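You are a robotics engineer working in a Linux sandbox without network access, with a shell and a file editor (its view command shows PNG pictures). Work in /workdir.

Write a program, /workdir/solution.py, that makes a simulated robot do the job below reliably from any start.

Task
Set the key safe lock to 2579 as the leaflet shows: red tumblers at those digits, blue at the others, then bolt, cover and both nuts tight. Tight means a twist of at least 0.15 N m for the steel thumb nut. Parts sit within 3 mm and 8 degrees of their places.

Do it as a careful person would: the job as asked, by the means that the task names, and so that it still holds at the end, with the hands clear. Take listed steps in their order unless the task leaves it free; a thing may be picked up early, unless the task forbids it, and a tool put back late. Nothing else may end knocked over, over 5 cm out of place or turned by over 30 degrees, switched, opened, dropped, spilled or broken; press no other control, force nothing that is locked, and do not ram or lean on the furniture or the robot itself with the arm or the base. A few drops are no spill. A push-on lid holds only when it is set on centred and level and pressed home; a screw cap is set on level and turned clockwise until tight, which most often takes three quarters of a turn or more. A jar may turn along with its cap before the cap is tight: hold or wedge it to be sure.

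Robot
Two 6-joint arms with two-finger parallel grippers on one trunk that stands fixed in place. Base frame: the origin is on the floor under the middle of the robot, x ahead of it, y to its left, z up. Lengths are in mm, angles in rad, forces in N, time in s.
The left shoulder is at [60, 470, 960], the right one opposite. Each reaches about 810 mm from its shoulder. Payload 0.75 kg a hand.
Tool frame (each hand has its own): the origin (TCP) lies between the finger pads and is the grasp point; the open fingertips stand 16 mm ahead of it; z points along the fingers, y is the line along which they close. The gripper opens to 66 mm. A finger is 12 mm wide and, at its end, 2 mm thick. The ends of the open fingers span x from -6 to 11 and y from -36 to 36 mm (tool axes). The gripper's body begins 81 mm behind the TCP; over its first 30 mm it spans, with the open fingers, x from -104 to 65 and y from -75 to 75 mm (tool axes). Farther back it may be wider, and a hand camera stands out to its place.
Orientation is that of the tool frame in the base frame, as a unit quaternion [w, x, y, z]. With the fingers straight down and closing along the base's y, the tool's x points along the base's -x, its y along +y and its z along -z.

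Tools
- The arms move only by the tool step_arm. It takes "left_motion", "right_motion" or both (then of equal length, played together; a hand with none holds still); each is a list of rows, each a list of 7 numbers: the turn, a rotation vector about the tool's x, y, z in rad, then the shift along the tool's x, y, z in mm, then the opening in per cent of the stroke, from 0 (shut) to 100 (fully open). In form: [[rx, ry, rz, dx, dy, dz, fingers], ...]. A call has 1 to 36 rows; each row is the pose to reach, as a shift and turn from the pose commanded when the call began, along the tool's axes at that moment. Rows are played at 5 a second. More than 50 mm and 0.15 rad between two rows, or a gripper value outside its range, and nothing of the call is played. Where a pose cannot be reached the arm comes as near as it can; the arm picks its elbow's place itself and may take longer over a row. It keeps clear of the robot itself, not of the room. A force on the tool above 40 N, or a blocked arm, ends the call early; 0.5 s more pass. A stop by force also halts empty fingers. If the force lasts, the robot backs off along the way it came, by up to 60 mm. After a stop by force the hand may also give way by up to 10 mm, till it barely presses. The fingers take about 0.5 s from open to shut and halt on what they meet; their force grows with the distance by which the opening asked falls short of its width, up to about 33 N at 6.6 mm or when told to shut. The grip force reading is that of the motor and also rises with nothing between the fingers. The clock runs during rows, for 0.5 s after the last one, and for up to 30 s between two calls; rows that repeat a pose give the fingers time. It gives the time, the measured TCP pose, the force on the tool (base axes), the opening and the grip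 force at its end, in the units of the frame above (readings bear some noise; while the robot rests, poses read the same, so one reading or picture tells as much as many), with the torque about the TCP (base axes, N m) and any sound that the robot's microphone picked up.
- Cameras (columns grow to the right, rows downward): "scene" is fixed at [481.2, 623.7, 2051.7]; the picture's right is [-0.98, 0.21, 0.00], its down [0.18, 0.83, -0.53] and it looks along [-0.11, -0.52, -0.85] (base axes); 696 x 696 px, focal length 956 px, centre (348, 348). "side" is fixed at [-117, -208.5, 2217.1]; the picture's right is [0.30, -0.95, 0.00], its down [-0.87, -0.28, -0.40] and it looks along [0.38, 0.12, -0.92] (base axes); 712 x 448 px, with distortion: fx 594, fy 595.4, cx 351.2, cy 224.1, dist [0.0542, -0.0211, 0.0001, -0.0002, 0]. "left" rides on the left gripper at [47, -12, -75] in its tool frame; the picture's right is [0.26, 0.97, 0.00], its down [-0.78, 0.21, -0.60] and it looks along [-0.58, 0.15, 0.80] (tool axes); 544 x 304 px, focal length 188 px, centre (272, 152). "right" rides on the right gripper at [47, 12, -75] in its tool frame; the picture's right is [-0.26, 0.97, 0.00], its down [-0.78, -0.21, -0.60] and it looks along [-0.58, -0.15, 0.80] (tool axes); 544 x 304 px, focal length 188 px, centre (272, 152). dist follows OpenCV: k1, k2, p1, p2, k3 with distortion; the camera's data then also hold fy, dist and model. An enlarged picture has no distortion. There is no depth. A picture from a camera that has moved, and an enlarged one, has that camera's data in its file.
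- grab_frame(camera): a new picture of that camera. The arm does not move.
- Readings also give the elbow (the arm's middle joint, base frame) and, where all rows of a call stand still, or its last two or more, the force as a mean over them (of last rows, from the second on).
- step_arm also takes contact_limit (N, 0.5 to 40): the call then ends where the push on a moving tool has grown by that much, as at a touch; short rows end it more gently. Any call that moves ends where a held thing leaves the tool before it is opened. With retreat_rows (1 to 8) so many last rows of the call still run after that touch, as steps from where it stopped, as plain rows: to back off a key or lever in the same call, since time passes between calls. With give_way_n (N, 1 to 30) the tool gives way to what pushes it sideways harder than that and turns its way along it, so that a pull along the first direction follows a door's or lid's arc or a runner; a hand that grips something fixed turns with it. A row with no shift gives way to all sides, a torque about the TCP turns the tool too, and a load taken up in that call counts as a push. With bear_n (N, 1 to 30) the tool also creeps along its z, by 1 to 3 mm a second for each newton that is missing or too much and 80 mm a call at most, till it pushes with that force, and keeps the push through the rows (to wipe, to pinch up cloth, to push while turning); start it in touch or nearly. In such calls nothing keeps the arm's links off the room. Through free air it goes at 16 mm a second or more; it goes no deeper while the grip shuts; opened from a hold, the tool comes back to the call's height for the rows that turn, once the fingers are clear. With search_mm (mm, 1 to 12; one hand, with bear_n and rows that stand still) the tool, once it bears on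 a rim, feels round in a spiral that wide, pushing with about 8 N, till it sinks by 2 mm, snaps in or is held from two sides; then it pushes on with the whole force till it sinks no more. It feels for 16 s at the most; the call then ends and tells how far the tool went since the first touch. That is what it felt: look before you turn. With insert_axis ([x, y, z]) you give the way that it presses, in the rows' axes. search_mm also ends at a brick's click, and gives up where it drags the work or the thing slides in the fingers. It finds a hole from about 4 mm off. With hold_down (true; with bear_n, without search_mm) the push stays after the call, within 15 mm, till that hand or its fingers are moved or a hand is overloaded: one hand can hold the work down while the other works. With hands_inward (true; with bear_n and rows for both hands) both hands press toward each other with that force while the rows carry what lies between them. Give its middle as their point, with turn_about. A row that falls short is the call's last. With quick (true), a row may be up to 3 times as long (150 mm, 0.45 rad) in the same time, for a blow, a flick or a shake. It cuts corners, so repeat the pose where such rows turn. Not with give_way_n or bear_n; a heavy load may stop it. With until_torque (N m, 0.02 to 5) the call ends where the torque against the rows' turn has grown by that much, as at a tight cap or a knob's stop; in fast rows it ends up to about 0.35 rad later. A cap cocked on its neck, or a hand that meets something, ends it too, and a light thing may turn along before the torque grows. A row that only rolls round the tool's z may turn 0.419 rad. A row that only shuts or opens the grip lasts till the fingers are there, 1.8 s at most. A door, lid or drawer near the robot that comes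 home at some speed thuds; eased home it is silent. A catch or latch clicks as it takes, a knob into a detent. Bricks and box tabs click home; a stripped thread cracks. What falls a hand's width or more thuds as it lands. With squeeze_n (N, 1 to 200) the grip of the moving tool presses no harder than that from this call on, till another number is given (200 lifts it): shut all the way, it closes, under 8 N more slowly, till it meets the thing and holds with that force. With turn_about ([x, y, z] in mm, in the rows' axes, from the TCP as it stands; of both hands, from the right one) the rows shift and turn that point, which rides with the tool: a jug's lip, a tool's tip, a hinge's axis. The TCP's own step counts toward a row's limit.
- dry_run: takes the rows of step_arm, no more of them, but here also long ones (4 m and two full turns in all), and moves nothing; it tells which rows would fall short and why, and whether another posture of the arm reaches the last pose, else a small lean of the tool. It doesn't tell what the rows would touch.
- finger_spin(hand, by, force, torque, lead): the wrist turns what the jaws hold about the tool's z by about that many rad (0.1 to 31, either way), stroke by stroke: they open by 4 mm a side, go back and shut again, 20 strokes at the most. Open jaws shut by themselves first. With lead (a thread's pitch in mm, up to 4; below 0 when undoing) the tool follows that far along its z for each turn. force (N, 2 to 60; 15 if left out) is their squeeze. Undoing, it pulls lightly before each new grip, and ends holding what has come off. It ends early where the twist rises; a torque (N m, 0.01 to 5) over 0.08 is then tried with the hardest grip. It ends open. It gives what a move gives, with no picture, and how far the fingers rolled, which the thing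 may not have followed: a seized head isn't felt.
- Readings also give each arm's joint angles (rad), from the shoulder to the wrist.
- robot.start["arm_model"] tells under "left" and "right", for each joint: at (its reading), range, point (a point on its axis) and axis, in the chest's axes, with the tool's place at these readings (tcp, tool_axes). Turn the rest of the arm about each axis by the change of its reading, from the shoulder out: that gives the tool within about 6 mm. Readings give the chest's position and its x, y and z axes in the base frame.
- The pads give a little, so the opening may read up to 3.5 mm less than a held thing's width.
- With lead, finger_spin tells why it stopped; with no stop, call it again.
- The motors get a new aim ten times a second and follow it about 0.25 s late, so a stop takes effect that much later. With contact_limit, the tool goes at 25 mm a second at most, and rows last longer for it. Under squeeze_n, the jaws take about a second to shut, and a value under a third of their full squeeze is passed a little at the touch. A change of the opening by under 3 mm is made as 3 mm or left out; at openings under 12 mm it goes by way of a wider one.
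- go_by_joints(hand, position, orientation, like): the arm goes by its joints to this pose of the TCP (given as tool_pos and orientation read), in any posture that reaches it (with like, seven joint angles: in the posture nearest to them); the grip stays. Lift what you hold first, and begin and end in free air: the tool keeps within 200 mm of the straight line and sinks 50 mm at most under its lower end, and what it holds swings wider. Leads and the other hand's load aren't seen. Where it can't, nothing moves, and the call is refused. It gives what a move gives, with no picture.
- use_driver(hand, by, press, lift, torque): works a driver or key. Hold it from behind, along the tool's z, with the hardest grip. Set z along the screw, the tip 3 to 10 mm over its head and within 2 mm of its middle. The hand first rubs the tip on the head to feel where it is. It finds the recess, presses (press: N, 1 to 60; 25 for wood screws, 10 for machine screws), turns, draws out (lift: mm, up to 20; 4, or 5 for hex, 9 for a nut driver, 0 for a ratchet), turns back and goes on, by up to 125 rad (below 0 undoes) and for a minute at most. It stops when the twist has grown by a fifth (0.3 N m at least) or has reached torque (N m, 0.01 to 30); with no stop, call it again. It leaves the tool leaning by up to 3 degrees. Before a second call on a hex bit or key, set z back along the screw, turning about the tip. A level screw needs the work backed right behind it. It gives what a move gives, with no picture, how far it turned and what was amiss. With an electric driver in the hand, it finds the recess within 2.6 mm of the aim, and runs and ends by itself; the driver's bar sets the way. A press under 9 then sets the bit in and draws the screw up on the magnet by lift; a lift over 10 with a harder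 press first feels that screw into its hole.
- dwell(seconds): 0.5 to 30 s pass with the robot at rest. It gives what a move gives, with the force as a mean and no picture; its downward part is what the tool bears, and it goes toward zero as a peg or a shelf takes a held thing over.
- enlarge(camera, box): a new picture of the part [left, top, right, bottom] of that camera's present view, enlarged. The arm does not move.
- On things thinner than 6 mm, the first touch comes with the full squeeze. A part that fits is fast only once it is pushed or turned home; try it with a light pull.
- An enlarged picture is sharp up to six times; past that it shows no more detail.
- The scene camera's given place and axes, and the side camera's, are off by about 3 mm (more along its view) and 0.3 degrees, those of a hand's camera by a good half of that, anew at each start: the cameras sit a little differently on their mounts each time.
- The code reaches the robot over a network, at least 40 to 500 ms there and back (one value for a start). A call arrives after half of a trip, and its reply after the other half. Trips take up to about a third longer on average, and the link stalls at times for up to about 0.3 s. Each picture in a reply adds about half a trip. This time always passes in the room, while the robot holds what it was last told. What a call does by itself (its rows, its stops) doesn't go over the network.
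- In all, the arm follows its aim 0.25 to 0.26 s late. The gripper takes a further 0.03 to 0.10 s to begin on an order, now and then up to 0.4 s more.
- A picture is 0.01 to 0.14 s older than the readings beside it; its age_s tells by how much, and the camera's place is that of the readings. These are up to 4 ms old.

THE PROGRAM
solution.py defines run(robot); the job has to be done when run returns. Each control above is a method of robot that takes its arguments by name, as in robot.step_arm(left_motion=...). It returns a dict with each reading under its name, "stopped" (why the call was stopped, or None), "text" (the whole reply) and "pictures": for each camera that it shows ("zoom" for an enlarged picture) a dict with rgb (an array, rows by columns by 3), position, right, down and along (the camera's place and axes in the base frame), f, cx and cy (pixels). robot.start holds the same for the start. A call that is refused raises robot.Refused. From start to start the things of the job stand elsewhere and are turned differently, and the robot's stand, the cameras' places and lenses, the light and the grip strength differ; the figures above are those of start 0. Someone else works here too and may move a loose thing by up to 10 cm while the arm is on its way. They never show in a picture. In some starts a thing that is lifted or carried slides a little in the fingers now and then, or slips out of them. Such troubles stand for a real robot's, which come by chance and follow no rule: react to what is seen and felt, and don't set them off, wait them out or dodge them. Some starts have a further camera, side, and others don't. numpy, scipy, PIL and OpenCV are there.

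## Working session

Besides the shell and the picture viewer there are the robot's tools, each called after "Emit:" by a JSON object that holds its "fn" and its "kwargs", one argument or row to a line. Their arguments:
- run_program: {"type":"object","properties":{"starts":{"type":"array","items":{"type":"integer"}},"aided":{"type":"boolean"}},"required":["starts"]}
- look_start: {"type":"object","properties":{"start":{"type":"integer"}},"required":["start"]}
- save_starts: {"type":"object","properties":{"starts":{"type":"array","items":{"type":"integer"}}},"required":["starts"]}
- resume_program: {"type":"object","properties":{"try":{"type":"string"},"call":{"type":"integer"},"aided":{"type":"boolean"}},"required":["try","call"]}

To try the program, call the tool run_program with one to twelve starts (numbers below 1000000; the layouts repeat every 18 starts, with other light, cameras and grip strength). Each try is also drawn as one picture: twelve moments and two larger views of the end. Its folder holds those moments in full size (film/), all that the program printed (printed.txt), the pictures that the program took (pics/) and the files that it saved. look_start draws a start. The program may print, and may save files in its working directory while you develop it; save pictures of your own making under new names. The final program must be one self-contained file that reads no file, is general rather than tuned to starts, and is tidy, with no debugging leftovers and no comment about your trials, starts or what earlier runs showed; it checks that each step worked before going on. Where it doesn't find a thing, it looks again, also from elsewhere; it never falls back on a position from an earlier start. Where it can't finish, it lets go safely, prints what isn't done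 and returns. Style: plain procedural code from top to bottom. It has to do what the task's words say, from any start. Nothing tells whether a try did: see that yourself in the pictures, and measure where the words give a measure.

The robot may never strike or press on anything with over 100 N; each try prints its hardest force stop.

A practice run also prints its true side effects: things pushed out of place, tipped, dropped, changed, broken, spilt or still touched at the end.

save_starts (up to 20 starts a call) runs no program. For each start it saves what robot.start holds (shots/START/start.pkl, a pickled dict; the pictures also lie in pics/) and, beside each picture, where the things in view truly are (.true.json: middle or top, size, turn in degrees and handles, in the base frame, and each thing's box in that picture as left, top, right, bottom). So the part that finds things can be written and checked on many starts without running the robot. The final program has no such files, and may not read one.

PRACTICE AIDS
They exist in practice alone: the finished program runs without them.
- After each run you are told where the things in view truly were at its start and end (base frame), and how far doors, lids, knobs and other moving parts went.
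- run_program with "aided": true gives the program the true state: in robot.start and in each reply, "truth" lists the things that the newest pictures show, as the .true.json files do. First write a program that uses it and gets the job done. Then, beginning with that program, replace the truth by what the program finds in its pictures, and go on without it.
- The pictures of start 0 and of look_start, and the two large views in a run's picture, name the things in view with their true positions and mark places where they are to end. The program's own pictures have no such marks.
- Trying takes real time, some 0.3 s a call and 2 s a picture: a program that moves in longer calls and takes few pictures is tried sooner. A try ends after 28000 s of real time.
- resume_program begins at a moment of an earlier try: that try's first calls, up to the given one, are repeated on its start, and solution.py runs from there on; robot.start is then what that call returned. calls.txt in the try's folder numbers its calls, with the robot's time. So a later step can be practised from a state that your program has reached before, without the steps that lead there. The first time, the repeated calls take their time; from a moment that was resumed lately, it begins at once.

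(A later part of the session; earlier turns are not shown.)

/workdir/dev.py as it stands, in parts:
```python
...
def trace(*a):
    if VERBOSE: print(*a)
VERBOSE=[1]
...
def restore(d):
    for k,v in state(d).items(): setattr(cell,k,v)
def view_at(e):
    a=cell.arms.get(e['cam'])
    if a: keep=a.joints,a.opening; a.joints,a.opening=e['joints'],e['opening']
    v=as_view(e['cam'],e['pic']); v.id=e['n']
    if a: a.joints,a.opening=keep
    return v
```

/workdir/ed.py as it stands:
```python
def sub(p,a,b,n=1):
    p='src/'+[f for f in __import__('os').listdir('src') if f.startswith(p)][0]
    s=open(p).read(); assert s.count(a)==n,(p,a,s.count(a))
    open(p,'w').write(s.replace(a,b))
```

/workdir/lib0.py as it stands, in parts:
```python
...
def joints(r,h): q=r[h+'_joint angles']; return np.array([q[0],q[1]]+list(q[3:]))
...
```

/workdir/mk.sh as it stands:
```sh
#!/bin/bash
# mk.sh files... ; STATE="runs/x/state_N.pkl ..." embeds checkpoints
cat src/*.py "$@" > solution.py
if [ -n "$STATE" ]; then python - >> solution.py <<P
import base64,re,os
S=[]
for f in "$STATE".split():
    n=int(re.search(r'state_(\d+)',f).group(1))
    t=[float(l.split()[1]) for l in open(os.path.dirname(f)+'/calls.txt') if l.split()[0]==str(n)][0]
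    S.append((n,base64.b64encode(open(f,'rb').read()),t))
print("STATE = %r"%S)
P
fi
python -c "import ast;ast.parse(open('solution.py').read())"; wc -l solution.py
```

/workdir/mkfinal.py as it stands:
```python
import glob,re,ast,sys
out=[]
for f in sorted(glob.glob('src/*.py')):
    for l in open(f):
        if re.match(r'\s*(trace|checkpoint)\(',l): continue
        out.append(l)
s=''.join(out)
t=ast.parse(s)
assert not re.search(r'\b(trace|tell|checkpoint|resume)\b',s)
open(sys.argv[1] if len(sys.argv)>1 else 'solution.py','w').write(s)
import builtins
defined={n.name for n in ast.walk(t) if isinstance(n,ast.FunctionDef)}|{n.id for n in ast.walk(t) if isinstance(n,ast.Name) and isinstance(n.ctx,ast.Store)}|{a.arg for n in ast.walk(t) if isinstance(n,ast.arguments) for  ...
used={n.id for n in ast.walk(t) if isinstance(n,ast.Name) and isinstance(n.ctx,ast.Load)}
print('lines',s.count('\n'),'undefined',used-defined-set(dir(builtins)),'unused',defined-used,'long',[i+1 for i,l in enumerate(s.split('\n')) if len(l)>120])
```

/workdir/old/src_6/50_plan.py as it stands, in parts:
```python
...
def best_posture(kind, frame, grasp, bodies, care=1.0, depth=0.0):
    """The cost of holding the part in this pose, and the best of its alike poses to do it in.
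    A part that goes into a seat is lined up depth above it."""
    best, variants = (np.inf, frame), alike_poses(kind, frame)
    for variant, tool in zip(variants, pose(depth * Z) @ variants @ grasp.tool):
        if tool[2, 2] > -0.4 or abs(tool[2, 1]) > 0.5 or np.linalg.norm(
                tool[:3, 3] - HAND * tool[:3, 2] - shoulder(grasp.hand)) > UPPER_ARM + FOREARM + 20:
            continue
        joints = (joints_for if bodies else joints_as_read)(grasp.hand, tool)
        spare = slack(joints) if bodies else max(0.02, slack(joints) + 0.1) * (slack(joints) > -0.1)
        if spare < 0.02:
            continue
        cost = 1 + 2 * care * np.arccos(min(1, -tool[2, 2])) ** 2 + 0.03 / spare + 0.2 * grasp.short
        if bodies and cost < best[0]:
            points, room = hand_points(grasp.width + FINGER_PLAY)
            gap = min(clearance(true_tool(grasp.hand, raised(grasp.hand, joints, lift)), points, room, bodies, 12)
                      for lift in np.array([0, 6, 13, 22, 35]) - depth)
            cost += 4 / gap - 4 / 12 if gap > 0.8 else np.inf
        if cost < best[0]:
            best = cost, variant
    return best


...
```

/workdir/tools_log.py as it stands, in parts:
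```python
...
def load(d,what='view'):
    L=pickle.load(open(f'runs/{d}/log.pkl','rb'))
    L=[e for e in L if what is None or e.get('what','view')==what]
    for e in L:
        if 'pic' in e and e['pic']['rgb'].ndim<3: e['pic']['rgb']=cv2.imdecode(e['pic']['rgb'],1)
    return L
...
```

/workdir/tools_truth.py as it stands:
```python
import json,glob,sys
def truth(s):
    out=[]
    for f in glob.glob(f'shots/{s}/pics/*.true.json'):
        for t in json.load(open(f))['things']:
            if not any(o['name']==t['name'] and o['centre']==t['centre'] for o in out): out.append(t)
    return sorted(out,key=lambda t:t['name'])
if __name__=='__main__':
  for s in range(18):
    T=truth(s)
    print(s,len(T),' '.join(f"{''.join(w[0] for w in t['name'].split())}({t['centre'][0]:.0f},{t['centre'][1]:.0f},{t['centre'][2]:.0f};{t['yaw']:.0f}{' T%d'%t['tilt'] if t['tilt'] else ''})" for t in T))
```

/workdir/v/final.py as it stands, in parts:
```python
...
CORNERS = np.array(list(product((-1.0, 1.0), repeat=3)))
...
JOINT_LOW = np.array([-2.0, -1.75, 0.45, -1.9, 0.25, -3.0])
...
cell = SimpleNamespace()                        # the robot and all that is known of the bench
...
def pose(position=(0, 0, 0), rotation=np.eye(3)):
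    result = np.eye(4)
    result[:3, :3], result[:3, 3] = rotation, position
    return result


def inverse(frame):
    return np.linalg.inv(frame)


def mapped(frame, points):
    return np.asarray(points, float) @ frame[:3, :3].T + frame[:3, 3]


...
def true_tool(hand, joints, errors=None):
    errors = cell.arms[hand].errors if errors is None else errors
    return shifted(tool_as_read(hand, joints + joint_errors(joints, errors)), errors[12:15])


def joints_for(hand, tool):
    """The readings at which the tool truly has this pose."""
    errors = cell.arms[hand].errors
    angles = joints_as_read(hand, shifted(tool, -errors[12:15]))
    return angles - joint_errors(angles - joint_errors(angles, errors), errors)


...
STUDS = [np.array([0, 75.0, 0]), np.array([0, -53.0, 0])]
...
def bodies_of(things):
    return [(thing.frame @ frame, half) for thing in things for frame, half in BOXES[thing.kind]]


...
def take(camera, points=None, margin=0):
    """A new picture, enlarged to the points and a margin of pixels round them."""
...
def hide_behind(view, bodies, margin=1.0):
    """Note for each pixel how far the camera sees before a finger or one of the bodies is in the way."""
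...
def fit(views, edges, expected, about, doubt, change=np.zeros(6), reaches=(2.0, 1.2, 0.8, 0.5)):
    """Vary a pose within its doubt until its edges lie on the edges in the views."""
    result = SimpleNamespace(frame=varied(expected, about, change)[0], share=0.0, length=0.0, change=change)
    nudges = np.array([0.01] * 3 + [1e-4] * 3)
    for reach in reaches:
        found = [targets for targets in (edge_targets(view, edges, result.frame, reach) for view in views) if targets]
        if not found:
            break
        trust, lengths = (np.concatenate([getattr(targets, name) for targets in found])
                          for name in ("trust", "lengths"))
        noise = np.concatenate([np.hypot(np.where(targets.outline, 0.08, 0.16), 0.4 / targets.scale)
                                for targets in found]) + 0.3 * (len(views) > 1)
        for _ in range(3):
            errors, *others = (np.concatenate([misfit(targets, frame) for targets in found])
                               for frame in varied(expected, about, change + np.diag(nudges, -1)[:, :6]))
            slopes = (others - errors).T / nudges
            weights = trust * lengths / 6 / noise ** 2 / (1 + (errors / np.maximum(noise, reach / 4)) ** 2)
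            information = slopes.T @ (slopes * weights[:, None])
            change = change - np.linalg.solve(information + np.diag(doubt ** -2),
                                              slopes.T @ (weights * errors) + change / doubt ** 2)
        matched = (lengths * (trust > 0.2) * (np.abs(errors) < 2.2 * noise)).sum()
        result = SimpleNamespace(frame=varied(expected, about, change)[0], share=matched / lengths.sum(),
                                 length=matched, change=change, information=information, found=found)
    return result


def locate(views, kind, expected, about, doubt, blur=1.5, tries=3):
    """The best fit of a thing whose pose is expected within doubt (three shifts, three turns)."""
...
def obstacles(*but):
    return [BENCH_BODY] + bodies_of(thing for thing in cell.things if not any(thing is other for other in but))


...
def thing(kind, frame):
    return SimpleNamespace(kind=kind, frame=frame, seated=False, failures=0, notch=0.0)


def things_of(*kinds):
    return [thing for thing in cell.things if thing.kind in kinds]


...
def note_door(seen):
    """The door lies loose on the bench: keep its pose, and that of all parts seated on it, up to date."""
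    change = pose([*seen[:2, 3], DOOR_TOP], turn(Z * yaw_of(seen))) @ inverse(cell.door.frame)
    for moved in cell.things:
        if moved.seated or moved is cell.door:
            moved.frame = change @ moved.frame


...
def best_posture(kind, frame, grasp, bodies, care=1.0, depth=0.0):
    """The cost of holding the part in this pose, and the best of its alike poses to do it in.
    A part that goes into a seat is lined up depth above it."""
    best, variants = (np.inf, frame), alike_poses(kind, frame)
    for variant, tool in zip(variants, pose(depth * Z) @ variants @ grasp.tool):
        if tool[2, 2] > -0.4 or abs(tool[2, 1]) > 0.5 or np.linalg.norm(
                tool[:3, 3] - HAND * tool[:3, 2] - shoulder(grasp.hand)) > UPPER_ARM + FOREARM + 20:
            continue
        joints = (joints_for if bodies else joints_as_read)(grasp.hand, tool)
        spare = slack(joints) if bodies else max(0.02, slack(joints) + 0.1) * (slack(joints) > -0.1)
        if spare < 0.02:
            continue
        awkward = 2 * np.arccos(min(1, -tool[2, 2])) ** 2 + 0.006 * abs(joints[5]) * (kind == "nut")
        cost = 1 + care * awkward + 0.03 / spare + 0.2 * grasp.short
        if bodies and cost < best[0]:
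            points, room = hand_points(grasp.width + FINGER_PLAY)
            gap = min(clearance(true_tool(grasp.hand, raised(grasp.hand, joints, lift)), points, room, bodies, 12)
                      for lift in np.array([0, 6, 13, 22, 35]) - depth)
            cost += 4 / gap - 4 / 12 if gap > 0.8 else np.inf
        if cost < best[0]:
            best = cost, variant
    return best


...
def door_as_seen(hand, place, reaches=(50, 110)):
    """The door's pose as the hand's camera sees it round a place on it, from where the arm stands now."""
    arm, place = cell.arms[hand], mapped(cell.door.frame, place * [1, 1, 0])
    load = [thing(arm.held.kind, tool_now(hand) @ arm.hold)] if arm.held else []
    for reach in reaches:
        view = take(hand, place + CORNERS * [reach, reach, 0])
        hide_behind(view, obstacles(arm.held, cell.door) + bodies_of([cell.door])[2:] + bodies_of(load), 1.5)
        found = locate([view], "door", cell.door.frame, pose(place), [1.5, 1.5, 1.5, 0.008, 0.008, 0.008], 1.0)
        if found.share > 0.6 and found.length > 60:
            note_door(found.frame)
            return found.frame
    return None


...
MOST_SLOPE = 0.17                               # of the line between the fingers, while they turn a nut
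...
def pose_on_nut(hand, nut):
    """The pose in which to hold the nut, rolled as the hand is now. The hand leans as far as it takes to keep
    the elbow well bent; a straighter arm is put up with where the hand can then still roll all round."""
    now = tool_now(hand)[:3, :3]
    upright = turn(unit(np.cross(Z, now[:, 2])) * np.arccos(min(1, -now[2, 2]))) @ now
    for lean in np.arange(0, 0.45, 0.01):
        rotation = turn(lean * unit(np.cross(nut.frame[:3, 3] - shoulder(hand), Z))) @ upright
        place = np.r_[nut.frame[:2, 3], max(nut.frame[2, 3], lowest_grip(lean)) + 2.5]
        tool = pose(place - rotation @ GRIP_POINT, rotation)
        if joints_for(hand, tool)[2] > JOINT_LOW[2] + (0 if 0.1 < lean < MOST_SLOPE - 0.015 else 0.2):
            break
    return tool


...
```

```bash
cd /workdir && cat src/37_find.py src/40_travel.py src/45_survey.py; cat dev.py | head -60
```

```text
# ---------------------------------------------------------------- finding things

ON_WIDE_FACE, ON_NARROW_FACE = turn(X * np.pi / 2), turn(Y * np.pi / 2)
FLIP = pose(rotation=turn(X * np.pi))
PEGS = ("red", "blue", "bolt")
RESTS = {"nut": (np.eye(3), ON_NARROW_FACE, FLIP[:3, :3]),
         **dict.fromkeys(PEGS, (np.eye(3), ON_WIDE_FACE, ON_NARROW_FACE))}


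def yaw_of(frame):
    return np.arctan2(frame[1, 0], frame[0, 0])


def grid(xs, ys, height):
    return np.stack(np.meshgrid(xs, ys, [height]), -1).reshape(-1, 3).astype(float)


def poses_at(places, yaws, rest=np.eye(3)):
    frames = np.float32([pose(rotation=turn(Z * yaw) @ rest) for yaw in yaws])[None].repeat(len(places), 0)
    frames[:, :, :3, 3] = np.asarray(places)[:, None]
    return frames.reshape(-1, 4, 4)


def best_matches(views, kind, frames, blur, count, height_doubt=0.7):
    """Refine the most promising of the poses; the results come best first."""
    if not len(frames):
        return []
    order = np.argsort(-agreement(views, kind, frames, blur))[:20000]
    doubt, reaches = np.array([4, 4, height_doubt, 0.002, 0.002, 0.2]), blur * np.array([1.5, 1.0, 0.7, 0.5])
    matches = [fit(views, EDGES[kind], frame, pose(frame[:3, 3]), doubt, reaches=reaches)
               for frame in frames[order[spaced(frames[order], kind, 4 * blur, count)]]]
    scores = agreement(views, kind, [match.frame for match in matches], blur / 2, 300)
    for match, score in zip(matches, scores):
        match.score = score - 0.04 * (abs(match.frame[2, 2]) < 0.5)
    return sorted(matches, key=lambda match: -match.score)


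def yaws_for(kind, rest, step):
    """The turns about the vertical that give a resting thing all of its looks."""
    if kind == "nut":
        return [0] if abs(rest[2, 2]) > 0.9 else np.arange(0, 2 * np.pi, step)
    return np.arange(0, np.pi, step)


def resting_poses(views, kind, places, step):
    """The poses in which a thing may lie or stand on these places, as far as its colour shows there."""
    half, (colour, spots), frames = BOXES[kind][0][1], SPOTS[kind], []
    for rest in RESTS.get(kind, [np.eye(3)]):
        middle = Z * (np.abs(rest[2]) @ half)
        centres, probes = places + middle, spots if kind == "nut" else np.array([0 * middle, 0.8 * middle])
        if kind != "block":
            centres = centres[colour_share(views, colour, centres[:, None] + probes) > 0.33]
        frames.append(poses_at(centres, yaws_for(kind, rest, min(0.26, 1.3 * step / half[:2].max())), rest))
    frames = np.concatenate(frames)
    return frames[filled(views, kind, frames) > 0.25] if len(frames) else frames


# ---------------------------------------------------------------- keeping clear

BENCH_BODY = box([600, 0, BENCH - 53], [500, 1500, 50])
LOW_THINGS = box([600, 0, BENCH], [500, 1500, 32])      # stands for whatever may lie about unseen
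FINGERS_DOWN = np.diag([-1.0, 1.0, -1.0])


def obstacles(*but):
    return [BENCH_BODY] + bodies_of(thing for thing in cell.things if not any(thing is other for other in but))


def surface_points(kind):
    shares = np.array([p for p in product((-1, -0.5, 0, 0.5, 1), repeat=3) if abs(p[0]) + abs(p[1]) + abs(p[2]) >= 2])
    return np.vstack([mapped(frame, shares * half) for frame, half in BOXES[kind]])


def riding_points(hand):
    """The points of the hand and of what it holds, with the room that they need."""
    arm = cell.arms[hand]
    points, room = hand_points(round(max(arm.opening, arm.grip)))
    if arm.held:
        load = mapped(arm.hold, surface_points(arm.held.kind))
        points, room = np.vstack([points, load]), np.r_[room, np.zeros(len(load))]
    return points, room


def travel(hand, goal):
    """Rise, cross over all things and come down to the goal. Returns whether the hand got there."""
    arm = cell.arms[hand]
    other = "left" if hand == "right" else "right"
    if not cell.arms[other].parked and goal is not arm.parking:
        park(other)
    points, room = riding_points(hand)
    bodies = obstacles(arm.held) + [LOW_THINGS]

    def gap(joints):
        return clearance(true_tool(hand, joints), points, room, bodies)

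    lifts = [next((lift for lift in range(0, 200, 8) if gap(raised(hand, joints, lift)) >= 20), 0)
             for joints in (arm.aim, goal)]
    for extra in (0, 15, 35, 60, 100, 150, 220):
        start, end = raised(hand, arm.aim, lifts[0] + extra), raised(hand, goal, lifts[1] + extra)
        if all(gap(joints) >= 16 for joints in in_steps(hand, [start, end], 12, 0.06)):
            arm.parked = arm.shaken = False
            return play(hand, in_steps(hand, [arm.aim, start, start, end, end], 40) + in_steps(hand, [end, goal], 15)
                        + [goal])
    return False


def park(hand):
    cell.arms[hand].parked = travel(hand, cell.arms[hand].parking)


# ---------------------------------------------------------------- looking from several sides

def viewpoints(hand, target, distance):
    """Postures in free air from which the hand's camera looks down on the target from this distance."""
    points, room = riding_points(hand)
    bodies = obstacles(cell.arms[hand].held) + [LOW_THINGS]
    leans = [np.zeros(3)] + [turn(Z * way) @ X * lean for way in np.arange(8) * np.pi / 4 for lean in (0.35, 0.75)]
    found = []
    for yaw, lean, aside in product(np.arange(10) * np.pi / 5, leans, (0.22, 0.55)):
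        rotation = turn(lean) @ turn(Z * yaw) @ FINGERS_DOWN
        sight = unit(np.array([-aside, -0.08 * SIDE[hand], 1]))
        tool = pose(target - rotation @ (nominal_mount(hand)[:3, 3] + distance * sight), rotation)
        joints = joints_for(hand, tool)
        if (rotation @ sight)[2] < -0.7 and slack(joints) > 0.03 and clearance(tool, points, room, bodies, 35) > 30:
            found.append(joints)
    return found


def tour(hand, places, distance, count):
    """Yield views of the places from postures that differ well and together show the most of them."""
    arm = cell.arms[hand]
    if arm.grip < STROKE and not arm.held:
        set_fingers(hand, STROKE)
    probe, options = plain_view(hand), []
    probe.opening, probe.fingers = arm.opening, np.full(probe.size[::-1], 1e4, np.float32)
    mask_fingers(probe)
    probe.depth = cv2.erode(probe.fingers, np.ones((9, 9), np.uint8))
    for joints in viewpoints(hand, places.mean(0), distance):
        probe.frame = true_tool(hand, joints) @ camera_mount(hand)
        options.append((joints, in_sight(probe, *project(probe, places[None]))[0], probe.frame[:3, 3]))
    times_seen, used = np.zeros(len(places)), []

    def worth(option):
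        joints, visible, eye = option
        novelty = min([np.linalg.norm(eye - other[2]) / distance + np.abs(joints - other[0]).sum() / 8
                       for other in used], default=1)
        return (visible * 0.5 ** times_seen).sum() * novelty / (8 + np.abs(joints - arm.aim).max())

    while options and len(used) < count:
        best = options.pop(int(np.argmax([worth(option) for option in options])))
        if best[1].any() and travel(hand, best[0]):
            used.append(best)
            times_seen += best[1]
            yield take(hand, places[best[1]], 12)


# ---------------------------------------------------------------- the survey

COUNTS = {"block": 1, "tray": 1, "cover": 1, "red": 4, "blue": 6, "bolt": 1, "nut": 2}
SEARCH_STEP = {"block": 6, "tray": 8, "cover": 5, "red": 2, "blue": 2, "bolt": 3, "nut": 2}
LEAST_SCORE = {"block": 0.33, "tray": 0.25, "cover": 0.35, "red": 0.15, "blue": 0.15, "bolt": 0.2, "nut": 0.14}
WORK_AREA = (-130, 200), (-390, 490)                    # round the door's first place, in its frame


def thing(kind, frame):
    return SimpleNamespace(kind=kind, frame=frame, seated=False, failures=0, notch=0.0)


def things_of(*kinds):
    return [thing for thing in cell.things if thing.kind in kinds]


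def door_in_scene():
    """The door and the leaflet behind it, if the scene camera shows them."""
    view = take("scene")
    places = grid(np.arange(250, 650, 3), np.arange(-450, 300, 3), DOOR_TOP)
    rough = best_matches([view], "door", poses_at(places, (-0.06, 0, 0.06)), 2.0, 8, height_doubt=0.01)[0]
    close = take("scene", mapped(rough.frame, CORNERS * [70, 130, 0]))
    shifts = mapped(rough.frame, grid(np.arange(-10, 11), np.arange(-50, 51), 0))
    door = best_matches([close], "door", poses_at(shifts, [yaw_of(rough.frame)]), 1.0, 5, height_doubt=0.01)[0]
    if door.score < 0.4 or door.share < 0.65:
        return []
    frame = pose([*door.frame[:2, 3], DOOR_TOP], turn(Z * yaw_of(door.frame)))
    places = mapped(frame, grid(np.arange(50, 200, 5), np.arange(-150, 250, 5), BENCH - DOOR_TOP))
    leaflet = best_matches([view], "leaflet", poses_at(places, np.arange(-0.12, 0.13, 0.04)), 4, 6, 0.01)[0]
    return [thing("door", frame), thing("leaflet", leaflet.frame)] if leaflet.score > 0.4 else []


def find_door():
    """Find the door, whose place anchors everything else; move the arms aside if they hide it."""
    for x, y in ((250, 470), (170, 150), (340, 750)):
        for hand in SIDE:
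            travel(hand, joints_as_read(hand, pose([x, -y * SIDE[hand], 1100], FINGERS_DOWN)))
        cell.things = door_in_scene()
        if cell.things:
            cell.door, cell.origin = cell.things[0], cell.things[0].frame
            cell.things.append(thing("neighbour", cell.door.frame))
            return True
    return False


def learn_arm(hand, target):
    """Calibrate an arm on its own fingers and on a thing of known pose, seen from several sides."""
    arm = cell.arms[hand]
    note_fingers(take(hand, mapped(tool_now(hand), FINGER_ENDS), 40))
    calibrate(hand)
    places = mapped(target.frame, grid(np.linspace(-55, 55, 7), np.linspace(-105, 105, 13), 0))
    bench, wood = bench_places((-110, 70), (-300, 400), 10), []
    for view in tour(hand, places, 200, 6):
        hide_behind(view, [])
        doubt = np.array([8, 8, 8, 0.07, 0.07, 0.07]) / (1 + min(2, len(arm.sightings)))
        found = locate([view], target.kind, target.frame, view.frame, doubt, 2.5, 6)
        if found.share > 0.7:
            note_sighting(view, target, found.frame)
            calibrate(hand)
        hide_behind(view, bodies_of(cell.things), 10)
        pixels, depth = project(view, bench[None])
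        wood += list(sample(view.rgb, pixels)[in_sight(view, pixels, depth)])
    if wood:
        cell.wood[hand] = np.median(wood, axis=0)
    arm.ready = len(arm.sightings) >= 3


def bench_places(xs, ys, step):
    """Places on the bench round the door, but for those under the leaflet."""
    places = mapped(cell.origin, grid(np.arange(*xs, step), np.arange(*ys, step), BENCH - DOOR_TOP))
    for leaflet in things_of("leaflet"):
        local = mapped(inverse(leaflet.frame), places)
        places = places[(local[:, 0] < 0) | (np.abs(local[:, 1]) > 210)]
    return places


def overlapping(kind, frame, things):
    core = mapped(frame, np.vstack([CORNERS, INSIDE]) * BOXES[kind][0][1] * 0.7)
    return any(distance_to_body(body, core).min() < 0 for body in bodies_of(things))


def on_top(places):
    """The places, raised onto the door, the block or the cover where one of them lies there."""
    places = places.copy()
    for flat in things_of("door", "block", "cover"):
        frame, half = bodies_of([flat])[0]
        under = np.all(np.abs(mapped(inverse(frame), places)[:, :2]) < half[:2], axis=1)
        places[under, 2] = np.maximum(places[under, 2], frame[2, 3] + half[2])
    return places


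def sockets(kind):
    """The poses in which a part may stand in a hole or sit on a stud."""
    if kind == "nut":
        return [cell.door.frame @ pose(stud + (2 * COVER[2] + NUT[2] + rise) * Z) for stud in STUDS for rise in (1, 5)]
    if kind not in ("red", "blue"):
        return [cell.door.frame @ pose(POCKET)] if kind == "bolt" else []
    return ([block.frame @ pose(hole + 5 * Z) for block in things_of("block") for hole in BLOCK_HOLES]
            + [cell.door.frame @ pose(slot) for slot in SLOTS.values()])


def forget(part):
    cell.things = [thing for thing in cell.things if thing is not part]


def drop_vanished(views, xs, ys):
    """Forget those loose things in this part of the bench at whose places the views show nothing like them."""
    for loose in [thing for thing in things_of(*COUNTS) if not thing.seated]:
        x, y, _ = mapped(inverse(cell.origin), loose.frame[:3, 3])
        for view in views:
            hide_behind(view, obstacles(loose))
        showing = [view for view in views if in_sight(view, *project(view, loose.frame[None, None, :3, 3]))]
        if (showing and xs[0] + 8 < x < xs[1] - 8 and ys[0] + 8 < y < ys[1] - 8
                and agreement(showing, loose.kind, [loose.frame], 2.0) < 0.05):
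            trace("vanished", loose.kind, x, y)
            forget(loose)


def add_things(views, xs, ys):
    """Add to the known things those missing ones that the views show in this part of the bench."""
    for kind, count in COUNTS.items():
        missing, step = count - len(things_of(kind)), SEARCH_STEP[kind]
        if not missing:
            continue
        for view in views:
            hide_behind(view, bodies_of(cell.things))
        places = bench_places(xs, ys, step)
        frames = resting_poses(views, kind, on_top(places) if step < 4 else places, step)
        for match in best_matches(views, kind, np.array([*frames, *sockets(kind)]), max(2, 0.7 * step),
                                  2 + 4 * missing):
            in_hole = any(np.linalg.norm((match.frame - socket)[:3, 3]) < 4 for socket in sockets(kind))
            others = things_of(*PEGS, "nut") if in_hole else cell.things
            if (match.score > LEAST_SCORE[kind] and len(things_of(kind)) < count
                    and not overlapping(kind, match.frame, others)):
                cell.things.append(thing(kind, match.frame))
                trace("found", kind, match.score, match.frame[:3, 3] - cell.door.frame[:3, 3], match.frame[2, :3])


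def nearer_hand(place):
    ready = [hand for hand in SIDE if cell.arms[hand].ready]
    return min(ready, key=lambda hand: np.linalg.norm(place - shoulder(hand)))


def survey(xs, ys, count=3, distance=260):
    """Look over a part of the bench, strip by strip, and bring the known things up to date."""
    views, borders = [], np.linspace(*ys, int(np.ceil((ys[1] - ys[0]) / 225)) + 1)
    for strip in zip(borders, borders[1:]):
        places = bench_places(xs, strip, 15) + 15 * Z
        if len(places):
            views += tour(nearer_hand(places.mean(0)), places, distance, count)
    drop_vanished(views, xs, ys)
    add_things(views, xs, ys)


def search_for(part):
    """Forget a part that is not where it should be, and look for it round there."""
    x, y, _ = mapped(inverse(cell.origin), part.frame[:3, 3])
    forget(part)
    survey((max(x - 110, WORK_AREA[0][0] - 20), x + 110), (y - 110, y + 110), 4, 220)
    for other in things_of(part.kind):
        if np.linalg.norm((other.frame - part.frame)[:2, 3]) < 8:
            other.failures = part.failures + 1


def note_door(seen):
    """The door lies loose on the bench: keep its pose, and that of all parts seated on it, up to date."""
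    change = pose([*seen[:2, 3], DOOR_TOP], turn(Z * yaw_of(seen))) @ inverse(cell.door.frame)
    for moved in cell.things:
        if moved.seated or moved is cell.door:
            moved.frame = change @ moved.frame


def search_for_door():
    """Look for the door, or for the cover on it, round its last place."""
    mark = next((cover for cover in things_of("cover") if cover.seated), cell.door)
    places = mark.frame[:3, 3] + grid(*[np.arange(-108, 109, 4)] * 2, 0)
    views = list(tour(nearer_hand(mark.frame[:3, 3]), places[::13], 260, 3))
    for view in views:
        hide_behind(view, [])
    frames = poses_at(places, yaw_of(mark.frame) + np.arange(-0.6, 0.61, 0.05))
    for match in best_matches(views, mark.kind, frames, 3, 8, 0.01)[:1]:
        trace("door search", match.score, match.share, match.frame[:3, 3] - mark.frame[:3, 3])
        if match.share > 0.5 and match.score > 0.2:
            note_door(match.frame @ inverse(mark.frame) @ cell.door.frame)
import glob,pickle,cv2,numpy as np
for f in sorted(glob.glob('/workdir/src/*.py')): exec(compile(open(f).read(),f,'exec'))
from tools_view import sheet
from tools_log import load
def fresh():
    cell.wood={c:(175,130,68) for c in ("left","right","scene")}
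    cell.arms={h:SimpleNamespace(errors=np.zeros(21),grip=66,joints=np.zeros(6),opening=66,sightings=[],finger_ends=None) for h in SIDE}
def view_of(e):
    if e['cam'] in SIDE: a=cell.arms[e['cam']]; a.joints=e['joints']; a.opening=e['opening']
    return as_view(e['cam'],e['pic'])
def overlay(view,items,s=1,dim=True):
    im=view.rgb.copy()
    if dim: im[view.depth<1]=im[view.depth<1]*.7+[0,30,30]
    im=cv2.resize(np.clip(im,0,255).astype(np.uint8),None,fx=s,fy=s,interpolation=cv2.INTER_CUBIC)
    for edges,frame in items:
        if isinstance(edges,str): edges=EDGES[edges]
        p,_,_,o=facing(view,edges,frame)
        if not len(p): continue
        uv,d=project(view,mapped(frame,p)); ok=in_sight(view,uv[None],d[None])[0]
        for (u,v),k,oo in zip(uv,ok,o):
            if abs(u)<2000 and abs(v)<2000: cv2.circle(im,(int((u*s-.5)*16),int((v*s-.5)*16)),12,((0,255,0) if oo else (255,255,255)) if k else (255,0,255),-1,cv2.LINE_AA,4)
    return im
fresh()
def trace(*a):
    if VERBOSE: print(*a)
VERBOSE=[1]
def plot(panels,out='v/a.png',W=1700,H=190,marks=None):
    im=np.full((H*len(panels),W,3),255,np.uint8)
    for k,series in enumerate(panels):
        cv2.line(im,(0,k*H+H//2),(W,k*H+H//2),(200,200,200)); cv2.line(im,(0,k*H),(W,k*H),(0,0,0))
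        for i,(y,c) in enumerate(zip(series,[(200,0,0),(0,0,220),(0,150,0)])):
            y=np.array(y,float); m=np.abs(y).max()+1e-9
            P=np.c_[np.linspace(60,W-10,len(y)),k*H+H/2-y/m*(H/2-6)].astype(np.int32)
            cv2.polylines(im,[P],False,c,1,cv2.LINE_AA)
            for p in P: cv2.circle(im,tuple(p),2,c,-1)
            cv2.putText(im,'%.3g'%m,(2,k*H+15+15*i),0,.45,c,1,cv2.LINE_AA)
            for j,t in (marks or {}).items(): cv2.putText(im,t,(int(P[j,0]),k*H+H-4),0,.45,(0,0,0),1,cv2.LINE_AA)
    cv2.imwrite(out,im)
from tools_log import state
from tools_truth import truth as _truth
np.set_printoptions(precision=2,suppress=True,linewidth=170)
NAMES={'red tumbler':'red','blue tumbler':'blue','brass latch bolt':'bolt','black lock cover':'cover','steel thumb nut':'nut','tumbler block':'block','key tray':'tray','key safe door':'door'}
DOORS={0:(423,-146),1:(373,-196),2:(373,-96),3:(373,-96),4:(423,-46),5:(473,4),6:(373,-146),7:(373,-146),16:(373,-146),8:(373,4),9:(373,-196),10:(373,-196),11:(373,-196),12:(373,-196),13:(473,-96),14:(423,-146),15:(423,-296),17:(473,-146)}
def true_frame(t):
    k=NAMES[t['name']]; c=np.array(t['centre'],float); yaw=np.radians(t['yaw'])
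    if k=='door': return pose([c[0],c[1],933])
    if k=='cover': return pose([c[0],c[1],c[2]-7],turn(Z*(yaw+np.pi/2)))
    if k in('block','tray'): return pose([c[0],c[1],912.5 if k=='block' else 927],turn(Z*(yaw+np.pi/2)))
    if k=='nut': return pose([c[0],c[1],c[2]+.5])
    if k in('red','blue') and c[2]<910: return pose(c,turn(Z*(yaw))@ON_WIDE_FACE)
    if k in('red','blue') and c[2]<912: return pose(c,turn(Z*(yaw+np.pi/2))@ON_NARROW_FACE)
    return pose(c,turn(Z*(yaw+np.pi/2)))
def true_things(s,door=None):
    M=np.eye(4) if door is None else door@inverse(pose([*DOORS[s%18],933]))
    return [thing(NAMES[t['name']],M@true_frame(t)) for t in _truth(s%18) if t['name'] in NAMES and t['name']!='key safe door']
def restore(d):
    for k,v in state(d).items(): setattr(cell,k,v)
def view_at(e):
    a=cell.arms.get(e['cam'])
    if a: keep=a.joints,a.opening; a.joints,a.opening=e['joints'],e['opening']
```

```bash
cd /workdir && cat src/10_geometry.py src/35_calibrate.py
```

```text
"""Set the key safe lock to 2579: red tumblers, blue tumblers, bolt, cover, two nuts.

Lengths are in mm and angles in rad. A pose is a 4 x 4 matrix. A body is a pose and half sizes.
"""
from functools import lru_cache
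from itertools import product
from types import SimpleNamespace

import cv2
import numpy as np
from scipy.optimize import least_squares
from scipy.sparse import csr_matrix
from scipy.sparse.csgraph import dijkstra
from scipy.spatial.transform import Rotation

X, Y, Z = np.eye(3)
CORNERS = np.array(list(product((-1.0, 1.0), repeat=3)))

BENCH = 905.0                                   # height of the bench top
DOOR_TOP = BENCH + 28
STROKE = 66.0                                   # widest opening of the fingers
TIP = np.array([4.1, 0.0, 15.5])                # middle of the fingers' ends, tool frame
SIDE = {"left": -1, "right": 1}
JOINT_LOW = np.array([-2.0, -1.75, 0.45, -1.9, 0.25, -3.0])
JOINT_HIGH = np.array([2.0, 1.18, 2.7, 1.9, 2.15, 3.0])
UPPER_ARM, BEND, FOREARM, HAND = np.hypot(300, 60), np.arctan2(60, 300), 300.0, 200.0

cell = SimpleNamespace()                        # the robot and all that is known of the bench


# ---------------------------------------------------------------- poses

def turn(vector):
    return cv2.Rodrigues(np.array(vector, float))[0]


def turn_vector(rotation):
    return Rotation.from_matrix(rotation).as_rotvec()


def pose(position=(0, 0, 0), rotation=np.eye(3)):
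    result = np.eye(4)
    result[:3, :3], result[:3, 3] = rotation, position
    return result


def inverse(frame):
    return np.linalg.inv(frame)


def mapped(frame, points):
    return np.asarray(points, float) @ frame[:3, :3].T + frame[:3, 3]


def shifted(frame, shift):
    return pose(shift) @ frame


def nudged(frame, change):
    """The pose after a shift and a turn along its own axes."""
    return frame @ pose(change[:3], turn(change[3:]))


def change_between(first, second):
    relative = inverse(first) @ second
    return np.r_[relative[:3, 3], turn_vector(relative[:3, :3])]


def unit(vectors):
    return vectors / (np.linalg.norm(vectors, axis=-1, keepdims=True) + 1e-12)


def distance_to_body(body, points):
    """Distance of points from a box, negative inside."""
    frame, half = body
    beyond = np.abs((points - frame[:3, 3]) @ frame[:3, :3]) - half
    return np.linalg.norm(np.maximum(beyond, 0), axis=-1) + np.minimum(beyond.max(-1), 0)


# ---------------------------------------------------------------- the arms' geometry

def shoulder(hand):
    return np.array([60.0, -470.0 * SIDE[hand], 960.0])


def tool_as_read(hand, joints):
    side = SIDE[hand]
    waist = turn(Z * side * joints[0])
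    forearm = waist @ turn(Y * (joints[1] + joints[2]))
    tool = forearm @ turn(Z * side * joints[3]) @ turn(Y * joints[4]) @ turn(Z * side * joints[5])
    elbow = shoulder(hand) + waist @ turn(Y * joints[1]) @ [60.0, 0.0, 300.0]
    return pose(elbow + FOREARM * forearm[:, 2] + HAND * tool[:, 2], tool)


def joints_as_read(hand, tool):
    """Joint angles for a tool pose; beyond reach, the elbow's angle is below its range."""
    wrist = tool[:3, 3] - HAND * tool[:3, 2] - shoulder(hand)
    cosine = min(1.0, (wrist @ wrist - UPPER_ARM ** 2 - FOREARM ** 2) / (2 * UPPER_ARM * FOREARM))
    elbow, waist = np.arccos(cosine), np.arctan2(wrist[1], wrist[0])
    lean = (np.arctan2(np.hypot(*wrist[:2]), wrist[2])
            - np.arctan2(FOREARM * np.sin(elbow), UPPER_ARM + FOREARM * cosine))
    rest = (turn(Z * waist) @ turn(Y * (lean + elbow))).T @ tool[:3, :3]
    side = SIDE[hand]
    return np.array([side * waist, lean - BEND, elbow + BEND, side * np.arctan2(rest[1, 2], rest[0, 2]),
                     np.arccos(np.clip(rest[2, 2], -1, 1)), side * np.arctan2(rest[2, 1], -rest[2, 0])])


def joint_errors(joints, errors):
    """True minus read angles: an offset for each joint, and sag that grows with gravity's lever."""
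    upper, fore = np.sin(joints[1] + BEND), np.sin(joints[1] + joints[2])
    tilt = np.sin(joints[1] + joints[2] + joints[4])
    levers = [0, upper + 0.7 * fore, fore + 0.2 * tilt, np.sin(joints[3]), tilt, 0]
    return errors[:6] + errors[6:12] * levers


def true_tool(hand, joints, errors=None):
    errors = cell.arms[hand].errors if errors is None else errors
    return shifted(tool_as_read(hand, joints + joint_errors(joints, errors)), errors[12:15])


def joints_for(hand, tool):
    """The readings at which the tool truly has this pose."""
    errors = cell.arms[hand].errors
    angles = joints_as_read(hand, shifted(tool, -errors[12:15]))
    return angles - joint_errors(angles - joint_errors(angles, errors), errors)


def slack(joints):
    """How far the joints are from the nearest end of their ranges."""
    return min((joints - JOINT_LOW).min(), (JOINT_HIGH - joints).min())


def within_reach(hand, tool, point):
    """The tool pose, leaned a little about one of its points where the arm would be stretched too far."""
    pivot = mapped(tool, point)
    lean = pose(pivot, turn(0.005 * unit(np.cross(pivot - shoulder(hand), Z)))) @ pose(-pivot)
    for _ in range(10):
        if joints_for(hand, tool)[2] < JOINT_LOW[2] - 0.04:
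            tool = lean @ tool
    return tool


def nominal_mount(hand):
    side = SIDE[hand]
    right, along = unit(np.array([-0.256 * side, 0.9667, 0])), unit(np.array([-0.577, -0.153 * side, 0.8023]))
    down = unit(np.cross(along, right))
    return pose([47.2, 12.24 * side, -75.0], np.column_stack([np.cross(down, along), down, along]))


def camera_mount(hand, errors=None):
    errors = cell.arms[hand].errors if errors is None else errors
    return shifted(nudged(nominal_mount(hand), np.r_[0, 0, 0, errors[18:21]]), errors[15:18])


def finger_section(height):
    """Ranges of x and of y (from the pad outward) that a finger takes up so far above its end."""
    front = 9.05 + 0.21 * height + 0.35 * np.clip(height - 52, 0, 16)
    return (max(-0.85 - 0.35 * height, -28), front), (0.1 * height, min(1.65 + 0.4 * height, 24))


@lru_cache(maxsize=64)
def hand_points(opening):
    """Points on the hand in the tool frame, and the room that each of them needs."""
    points = []
    for height in (0, 3, 6, 10, 14, 18, 23, 28, 34, 42, 52, 66, 80):
        (back, front), pad = finger_section(height)
        for x, y, sign in product(np.linspace(back, front, 4), pad, (-1, 1)):
            points.append([x, sign * (opening / 2 + y), TIP[2] - height, 0.06 * height])
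    points += [[x, y, z, 8] for x, z in ((-18, -80), (18, -80), (-33, -100), (33, -100))
               for y in (-75, -38, 0, 38, 75)]
    points += [[x, y, z, 8] for x, z in ((56, -73), (65, -86)) for y in (-22, 0, 22)]
    points += [[x, y, z, 8] for x, z in ((-100, -92), (-113, -115), (-72, -137), (-62, -110)) for y in (-24, 24)]
    points += [[x, y, z, 15] for x, y, z in product((-35, 35), (-35, 35), (-150, -200))]
    points = np.array(points)
    return points[:, :3], points[:, 3]


def clearance(tool, points, room, bodies, cap=25.0):
    """The least gap between points that ride on the tool and the bodies, beyond the room they need."""
    where = mapped(tool, points)
    low, high = where.min(0) - cap - 15, where.max(0) + cap + 15
    gap = cap
    for frame, half in bodies:
        extent = np.abs(frame[:3, :3]) @ half
        if np.all(frame[:3, 3] + extent > low) and np.all(frame[:3, 3] - extent < high):
            gap = min(gap, (distance_to_body((frame, half), where) - room).min())
    return gap


# ---------------------------------------------------------------- learning where the hands truly are

ERROR_DOUBT = np.r_[[0.04] * 6, [0.015] * 6, 10, 10, 3, [2.0] * 3, [0.004] * 3]
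FINGER_ENDS = np.array([[TIP[0], sign * STROKE / 2, TIP[2]] for sign in (-1, 1)])


def finger_edges(opening):
    def corner(sign, height, front, outer):
        xs, ys = finger_section(height)
        return [xs[front], sign * (opening / 2 + ys[outer]), TIP[2] - height]

    lines = (((0, 0, 0), (0, 1, 0)), ((0, 0, 0), (24, 0, 0)), ((0, 1, 1), (30, 1, 1)))
    return np.vstack([straight_edge(corner(sign, *start), corner(sign, *end), X, -X, 1.0)
                      for sign in (-1, 1) for start, end in lines])


def note_fingers(view):
    """Measure where the fingers stand before their camera. Returns whether they were made out."""
    view.depth = np.full_like(view.depth, 1e4)
    tool, doubt = view.frame @ inverse(camera_mount(view.camera)), np.r_[[2.0] * 3, [0.003] * 3]
    found = max((fit([view], finger_edges(view.opening), tool, view.frame, doubt, np.r_[across, down, 0, 0, 0, 0],
                     (3, 2, 1, 0.7)) for across, down in product((-2, 0, 2), repeat=2)), key=lambda f: f.length)
    if found.share > 0.7:
        cell.arms[view.camera].finger_ends = mapped(inverse(view.frame) @ found.frame, FINGER_ENDS)
    return found.share > 0.7


def note_sighting(view, target, frame):
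    """Keep where a thing of known pose appears from this posture, and how surely, to calibrate the arm by."""
    found = fit([view], EDGES[target.kind], frame, frame, np.r_[[5.0] * 3, [0.05] * 3], reaches=(1.2, 0.8, 0.6))
    if found.length > 150:
        spread = np.linalg.inv(found.information + np.diag([0.04] * 3 + [400] * 3)) + np.diag([0.1] * 3 + [4e-6] * 3)
        cell.arms[view.camera].sightings.append((view.joints, target.frame, inverse(view.frame) @ found.frame,
                                                 np.linalg.cholesky(np.linalg.inv(spread)).T))


def calibrate(hand):
    """Fit the arm's errors so that all its sightings, and that of its fingers, agree."""
    arm = cell.arms[hand]

    def disagreement(scaled):
        errors = scaled * ERROR_DOUBT
        mount = camera_mount(hand, errors)
        parts = [weights @ change_between(seen, inverse(true_tool(hand, joints, errors) @ mount) @ frame)
                 for joints, frame, seen, weights in arm.sightings]
        if arm.finger_ends is not None:
            parts.append(((mapped(inverse(mount), FINGER_ENDS) - arm.finger_ends) / [0.2, 0.2, 0.4]).ravel())
        return np.concatenate([scaled, *parts])

    arm.errors = ERROR_DOUBT * least_squares(disagreement, arm.errors / ERROR_DOUBT, loss="soft_l1", f_scale=2.0,
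                                             max_nfev=8).x
```

```bash
cd /workdir && cp -r src old/src_7 && python - <<'E'
from ed import sub
sub('50','''        awkward = 2 * np.arccos(min(1, -tool[2, 2])) ** 2 + 0.006 * abs(joints[5]) * (kind == "nut")
        cost = 1 + care * awkward + 0.03 / spare + 0.2 * grasp.short
''','''        cost = 1 + 2 * care * np.arccos(min(1, -tool[2, 2])) ** 2 + 0.03 / spare + 0.2 * grasp.short
''')
sub('60','''    """The door's pose as the hand's camera sees it round a place on it, from where the arm stands now."""
''','''    """The door's pose as the hand's camera sees it round a place on it, from where the arm stands now.
    Where the cover hides the door from a hand that brings a nut, the cover shows where the door is."""
''')
sub('60','''    for reach in reaches:
        view = take(hand, place + CORNERS * [reach, reach, 0])
        hide_behind(view, obstacles(arm.held, cell.door) + bodies_of([cell.door])[2:] + bodies_of(load), 1.5)
        found = locate([view], "door", cell.door.frame, pose(place), [1.5, 1.5, 1.5, 0.008, 0.008, 0.008], 1.0)
        trace("door", found.share, found.length, found.change * [1, 1, 1, 1e3, 1e3, 1e3])
        if found.share > 0.6 and found.length > 60:
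            note_door(found.frame)
            return found.frame
    return None
''','''    marks = [cell.door] + [cover for cover in things_of("cover") if cover.seated and load]
    for reach, mark in product(reaches, marks):
        view = take(hand, place + CORNERS * [reach, reach, 0])
        hide_behind(view, obstacles(arm.held, cell.door, mark) + bodies_of([cell.door])[2:] + bodies_of(load), 1.5)
        found = locate([view], mark.kind, mark.frame, pose(place), [1.5, 1.5, 1.5, 0.008, 0.008, 0.008], 1.0)
        trace(mark.kind, found.share, found.length, found.change * [1, 1, 1, 1e3, 1e3, 1e3])
        if found.share > 0.6 and found.length > 60:
            door = found.frame @ inverse(mark.frame) @ cell.door.frame
            note_door(door)
            return door
    return None
''')
sub('65','''    """The pose in which to hold the nut, rolled as the hand is now. The hand leans as far as it takes to keep
    the elbow well bent; a straighter arm is put up with where the hand can then still roll all round."""
''','''    """The pose in which to hold the nut. The hand leans as far as it takes to keep the elbow well bent; a
    straighter arm is put up with where the hand can then still roll all round. It stays rolled as it is,
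    unless it leans so far that it needs the middle of the roll's range to keep its fingers level."""
''')
sub('65','''        if joints_for(hand, tool)[2] > JOINT_LOW[2] + (0 if 0.1 < lean < MOST_SLOPE - 0.015 else 0.2):
            break
    return tool
''','''        joints = joints_for(hand, tool)
        if joints[2] > JOINT_LOW[2] + (0 if 0.1 < lean < MOST_SLOPE - 0.015 else 0.2):
            break
    if lean > MOST_SLOPE and abs(joints[5]) > 1.5:
        return true_tool(hand, joints * [1, 1, 1, 1, 1, 0])
    return tool
''')
E
python mkfinal.py v/final.py
cat > t66.py <<'E'
from dev import *
import sys
VERBOSE.clear()
for run in sys.argv[1:]:
    A=load(run,None); restore(run); k=0; seen=set()
    for e in A:
        if e['what']=='view' and e['tag']=='door_as_seen/line_up' and e['held'] and e['held'][0]=='nut':
            cell.things=[SimpleNamespace(**t) for t in e['things']]; cell.door=things_of('door')[0]
            cell.arms[e['cam']].errors=e['errors']; v=view_at(e)
            tool=true_tool(e['cam'],e['joints']); nut=tool@e['held'][1]
            si=int(np.argmin([np.linalg.norm(mapped(cell.door.frame,s)[:2]-nut[:2,3]) for s in STUDS])); stud=STUDS[si]
            if (si,k) in seen or sum(1 for a in seen if a[0]==si)>=3: continue
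            seen.add((si,k)); k+=1
            F=[f for f in A if f['what']=='fit' and f['n']==e['n']][0]
            cover=things_of('cover')[0]; place=mapped(cell.door.frame,stud)
            held=[t for t in cell.things if t.kind=='nut' and not t.seated]
            hide_behind(v,obstacles(*held,cell.door,cover)+bodies_of([cell.door])[2:]+bodies_of([thing('nut',nut)]),1.5)
            c=locate([v],'cover',cover.frame,pose(place),[1.5,1.5,1.5,0.008,0.008,0.008],1.0)
            door2=c.frame@inverse(cover.frame)@cell.door.frame
            top=stud+31*Z
            print(run,e['n'],'stud',si,'roll %.1f'%e['joints'][5],'door %.2f %3.0f'%(F['share'],F['length']),'cover %.2f %3.0f'%(c.share,c.length),'door',mapped(F['frame'],top)-mapped(cell.door.frame,top),'diff',mapped(door2,top)-mapped(F['frame'],top))
E
ls runs | tail -20; python t66.py runs/026_start49 runs/028_start53 runs/024_start49 runs/024_start77 2>&1 | tail -30
```

```text
lines 1810 undefined set() unused {'run', '_'} long []
023_start54
023_start58
023_start59
023_start62
024_start20
024_start42
024_start46
024_start47
024_start48
024_start49
024_start51
024_start53
024_start67
024_start76
024_start77
024_start95
025_start49
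026_start49
027_start95
028_start53
Traceback (most recent call last):
  File "/workdir/t66.py", line 5, in <module>
    A=load(run,None); restore(run); k=0; seen=set()
  File "/workdir/tools_log.py", line 4, in load
    L=pickle.load(open(f'runs/{d}/log.pkl','rb'))
                  ~~~~^^^^^^^^^^^^^^^^^^^^^^^^^^
FileNotFoundError: [Errno 2] No such file or directory: 'runs/runs/026_start49/log.pkl'
```

```bash
cd /workdir && python t66.py 026_start49 028_start53 024_start49 024_start77 2>&1 | tail -30
```

```text
026_start49 1073 stud 0 roll 0.0 door 1.00  37 cover 0.88 267 door [-0.02 -0.43 -0.21] diff [ 0.61 -0.13 -0.49]
026_start49 1074 stud 0 roll 0.0 door 1.00  32 cover 0.92 406 door [-0.13 -0.36 -0.19] diff [ 0.51 -0.92 -0.03]
026_start49 1127 stud 0 roll 0.0 door 1.00  33 cover 0.88 262 door [-0.89  0.53  0.14] diff [ 0.81  0.31 -1.21]
028_start53 742 stud 0 roll -0.0 door 1.00  57 cover 0.93 347 door [-0.17  0.24  0.08] diff [-0.05  0.75 -0.63]
028_start53 743 stud 0 roll -0.0 door 1.00  57 cover 0.88 409 door [-0.23  0.23  0.07] diff [ 0.12 -0.1   0.38]
028_start53 791 stud 0 roll -0.0 door 0.94  65 cover 0.90 355 door [-0.03  1.65  1.99] diff [ 0.53 -1.15 -3.75]
024_start49 1070 stud 0 roll 2.7 door 1.00 142 cover 0.88  94 door [ 0.38 -0.22 -0.57] diff [ 1.46 -0.67  3.69]
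024_start49 1074 stud 0 roll 2.7 door 1.00 155 cover 0.83 115 door [-0.89  2.53 -0.  ] diff [0.14 2.5  0.78]
024_start49 1086 stud 0 roll 2.7 door 1.00 130 cover 0.89 104 door [0.48 0.43 0.8 ] diff [1.66 2.66 4.2 ]
024_start77 687 stud 0 roll -2.8 door 0.85 138 cover 0.81 262 door [1.01 1.82 1.28] diff [ 0.89 -1.96 -1.15]
024_start77 691 stud 0 roll -2.8 door 1.00 150 cover 0.83 267 door [ 0.38 -0.62 -0.67] diff [ 0.57 -0.64  1.03]
024_start77 917 stud 1 roll 2.8 door 1.00 206 cover 0.95 313 door [-3.68  2.01 -0.93] diff [0.03 0.23 0.88]
024_start77 924 stud 1 roll 2.8 door 0.98 210 cover 0.93 288 door [ 0.27  0.37 -0.62] diff [ 0.03 -0.06  0.81]
024_start77 928 stud 1 roll 2.8 door 1.00 223 cover 0.90 279 door [-0.41 -0.3  -0.8 ] diff [0.13 0.48 0.59]
```

```bash
cd /workdir && STATE="runs/024_start49/state_1054.pkl runs/024_start95/state_983.pkl runs/024_start53/state_726.pkl runs/024_start48/state_920.pkl" ./mk.sh exp/harness.py
```

```text
1896 solution.py
```

Emit:
{"fn": "resume_program", "kwargs": {
  "try": "024_start49",
  "call": 1054
}}

```text
start 49: the program ran to its end; ended at 3293 s after 976 calls; force stops 0; side effects: none; picture: runs/029_start49/film.png
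truly, at the start (base frame, mm): blue tumbler middle [487.0, 96.0, 925.0], turned -90.0 degrees; red tumbler middle [487.0, 198.0, 925.0], turned -90.0 degrees; blue tumbler middle [381.0, 61.0, 919.0], turned -132.0 degrees; blue tumbler middle [364.0, 219.0, 919.0], turned -150.0 degrees; red tumbler middle [388.0, 24.0, 919.0], turned 175.0 degrees; blue tumbler middle [516.0, 23.0, 919.0], turned -80.0 degrees; red tumbler middle [546.0, 83.0, 919.0], turned 39.0 degrees; blue tumbler middle [467.0, 24.0, 919.0], turned -82.0 degrees; red tumbler middle [389.0, 111.0, 919.0], turned 180.0 degrees; blue tumbler middle [518.0, 165.0, 919.0], turned -93.0 degrees; brass latch bolt middle [397.0, -442.0, 919.0], turned 2.0 degrees; black lock cover middle [478.0, -301.0, 920.0], turned 82.0 degrees; steel thumb nut middle [386.0, -194.0, 912.0], turned -8.0 degrees; steel thumb nut middle [401.0, -364.0, 912.0], turned -43.0 degrees; key safe door middle [473.0, -96.0, 934.0], turned -90.0 degrees; tumbler block middle [463.0, 130.0, 912.0], turned -90.0 degrees
truly, at the end (base frame, mm): blue tumbler middle [483.0, -80.0, 933.0], turned -87.0 degrees; red tumbler middle [450.0, -104.0, 933.0], turned -87.0 degrees; blue tumbler middle [484.0, -102.0, 933.0], turned -87.0 degrees; blue tumbler middle [450.0, -81.0, 933.0], turned 93.0 degrees; red tumbler middle [482.0, -58.0, 933.0], turned 93.0 degrees; blue tumbler middle [451.0, -126.0, 933.0], turned -87.0 degrees; red tumbler middle [485.0, -124.0, 933.0], turned 93.0 degrees; blue tumbler middle [481.0, -36.0, 933.0], turned -87.0 degrees; red tumbler middle [449.0, -60.0, 933.0], turned 93.0 degrees; blue tumbler middle [448.0, -38.0, 933.0], turned -88.0 degrees; brass latch bolt middle [470.0, -170.0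, 933.0], turned 93.0 degrees; black lock cover middle [467.0, -81.0, 948.0], turned 93.0 degrees; steel thumb nut middle [463.0, -17.0, 959.0], turned -81.0 degrees; steel thumb nut middle [470.0, -145.0, 959.0], turned 105.0 degrees; rubber grommet middle [400.0, -483.0, 910.0], turned -90.0 degrees; rubber grommet middle [400.0, -528.0, 910.0], turned -90.0 degrees
truly, parts that move: guide book drawer slides from 0 (shut) to 275 (open) mm: 0 at the start, 0 to 0 on the way, 0 at the end
resumed 1054 1964.6 1964.6
The lock is set to 2579 and both nuts are tight.
calls 2030 time 3293.3
```

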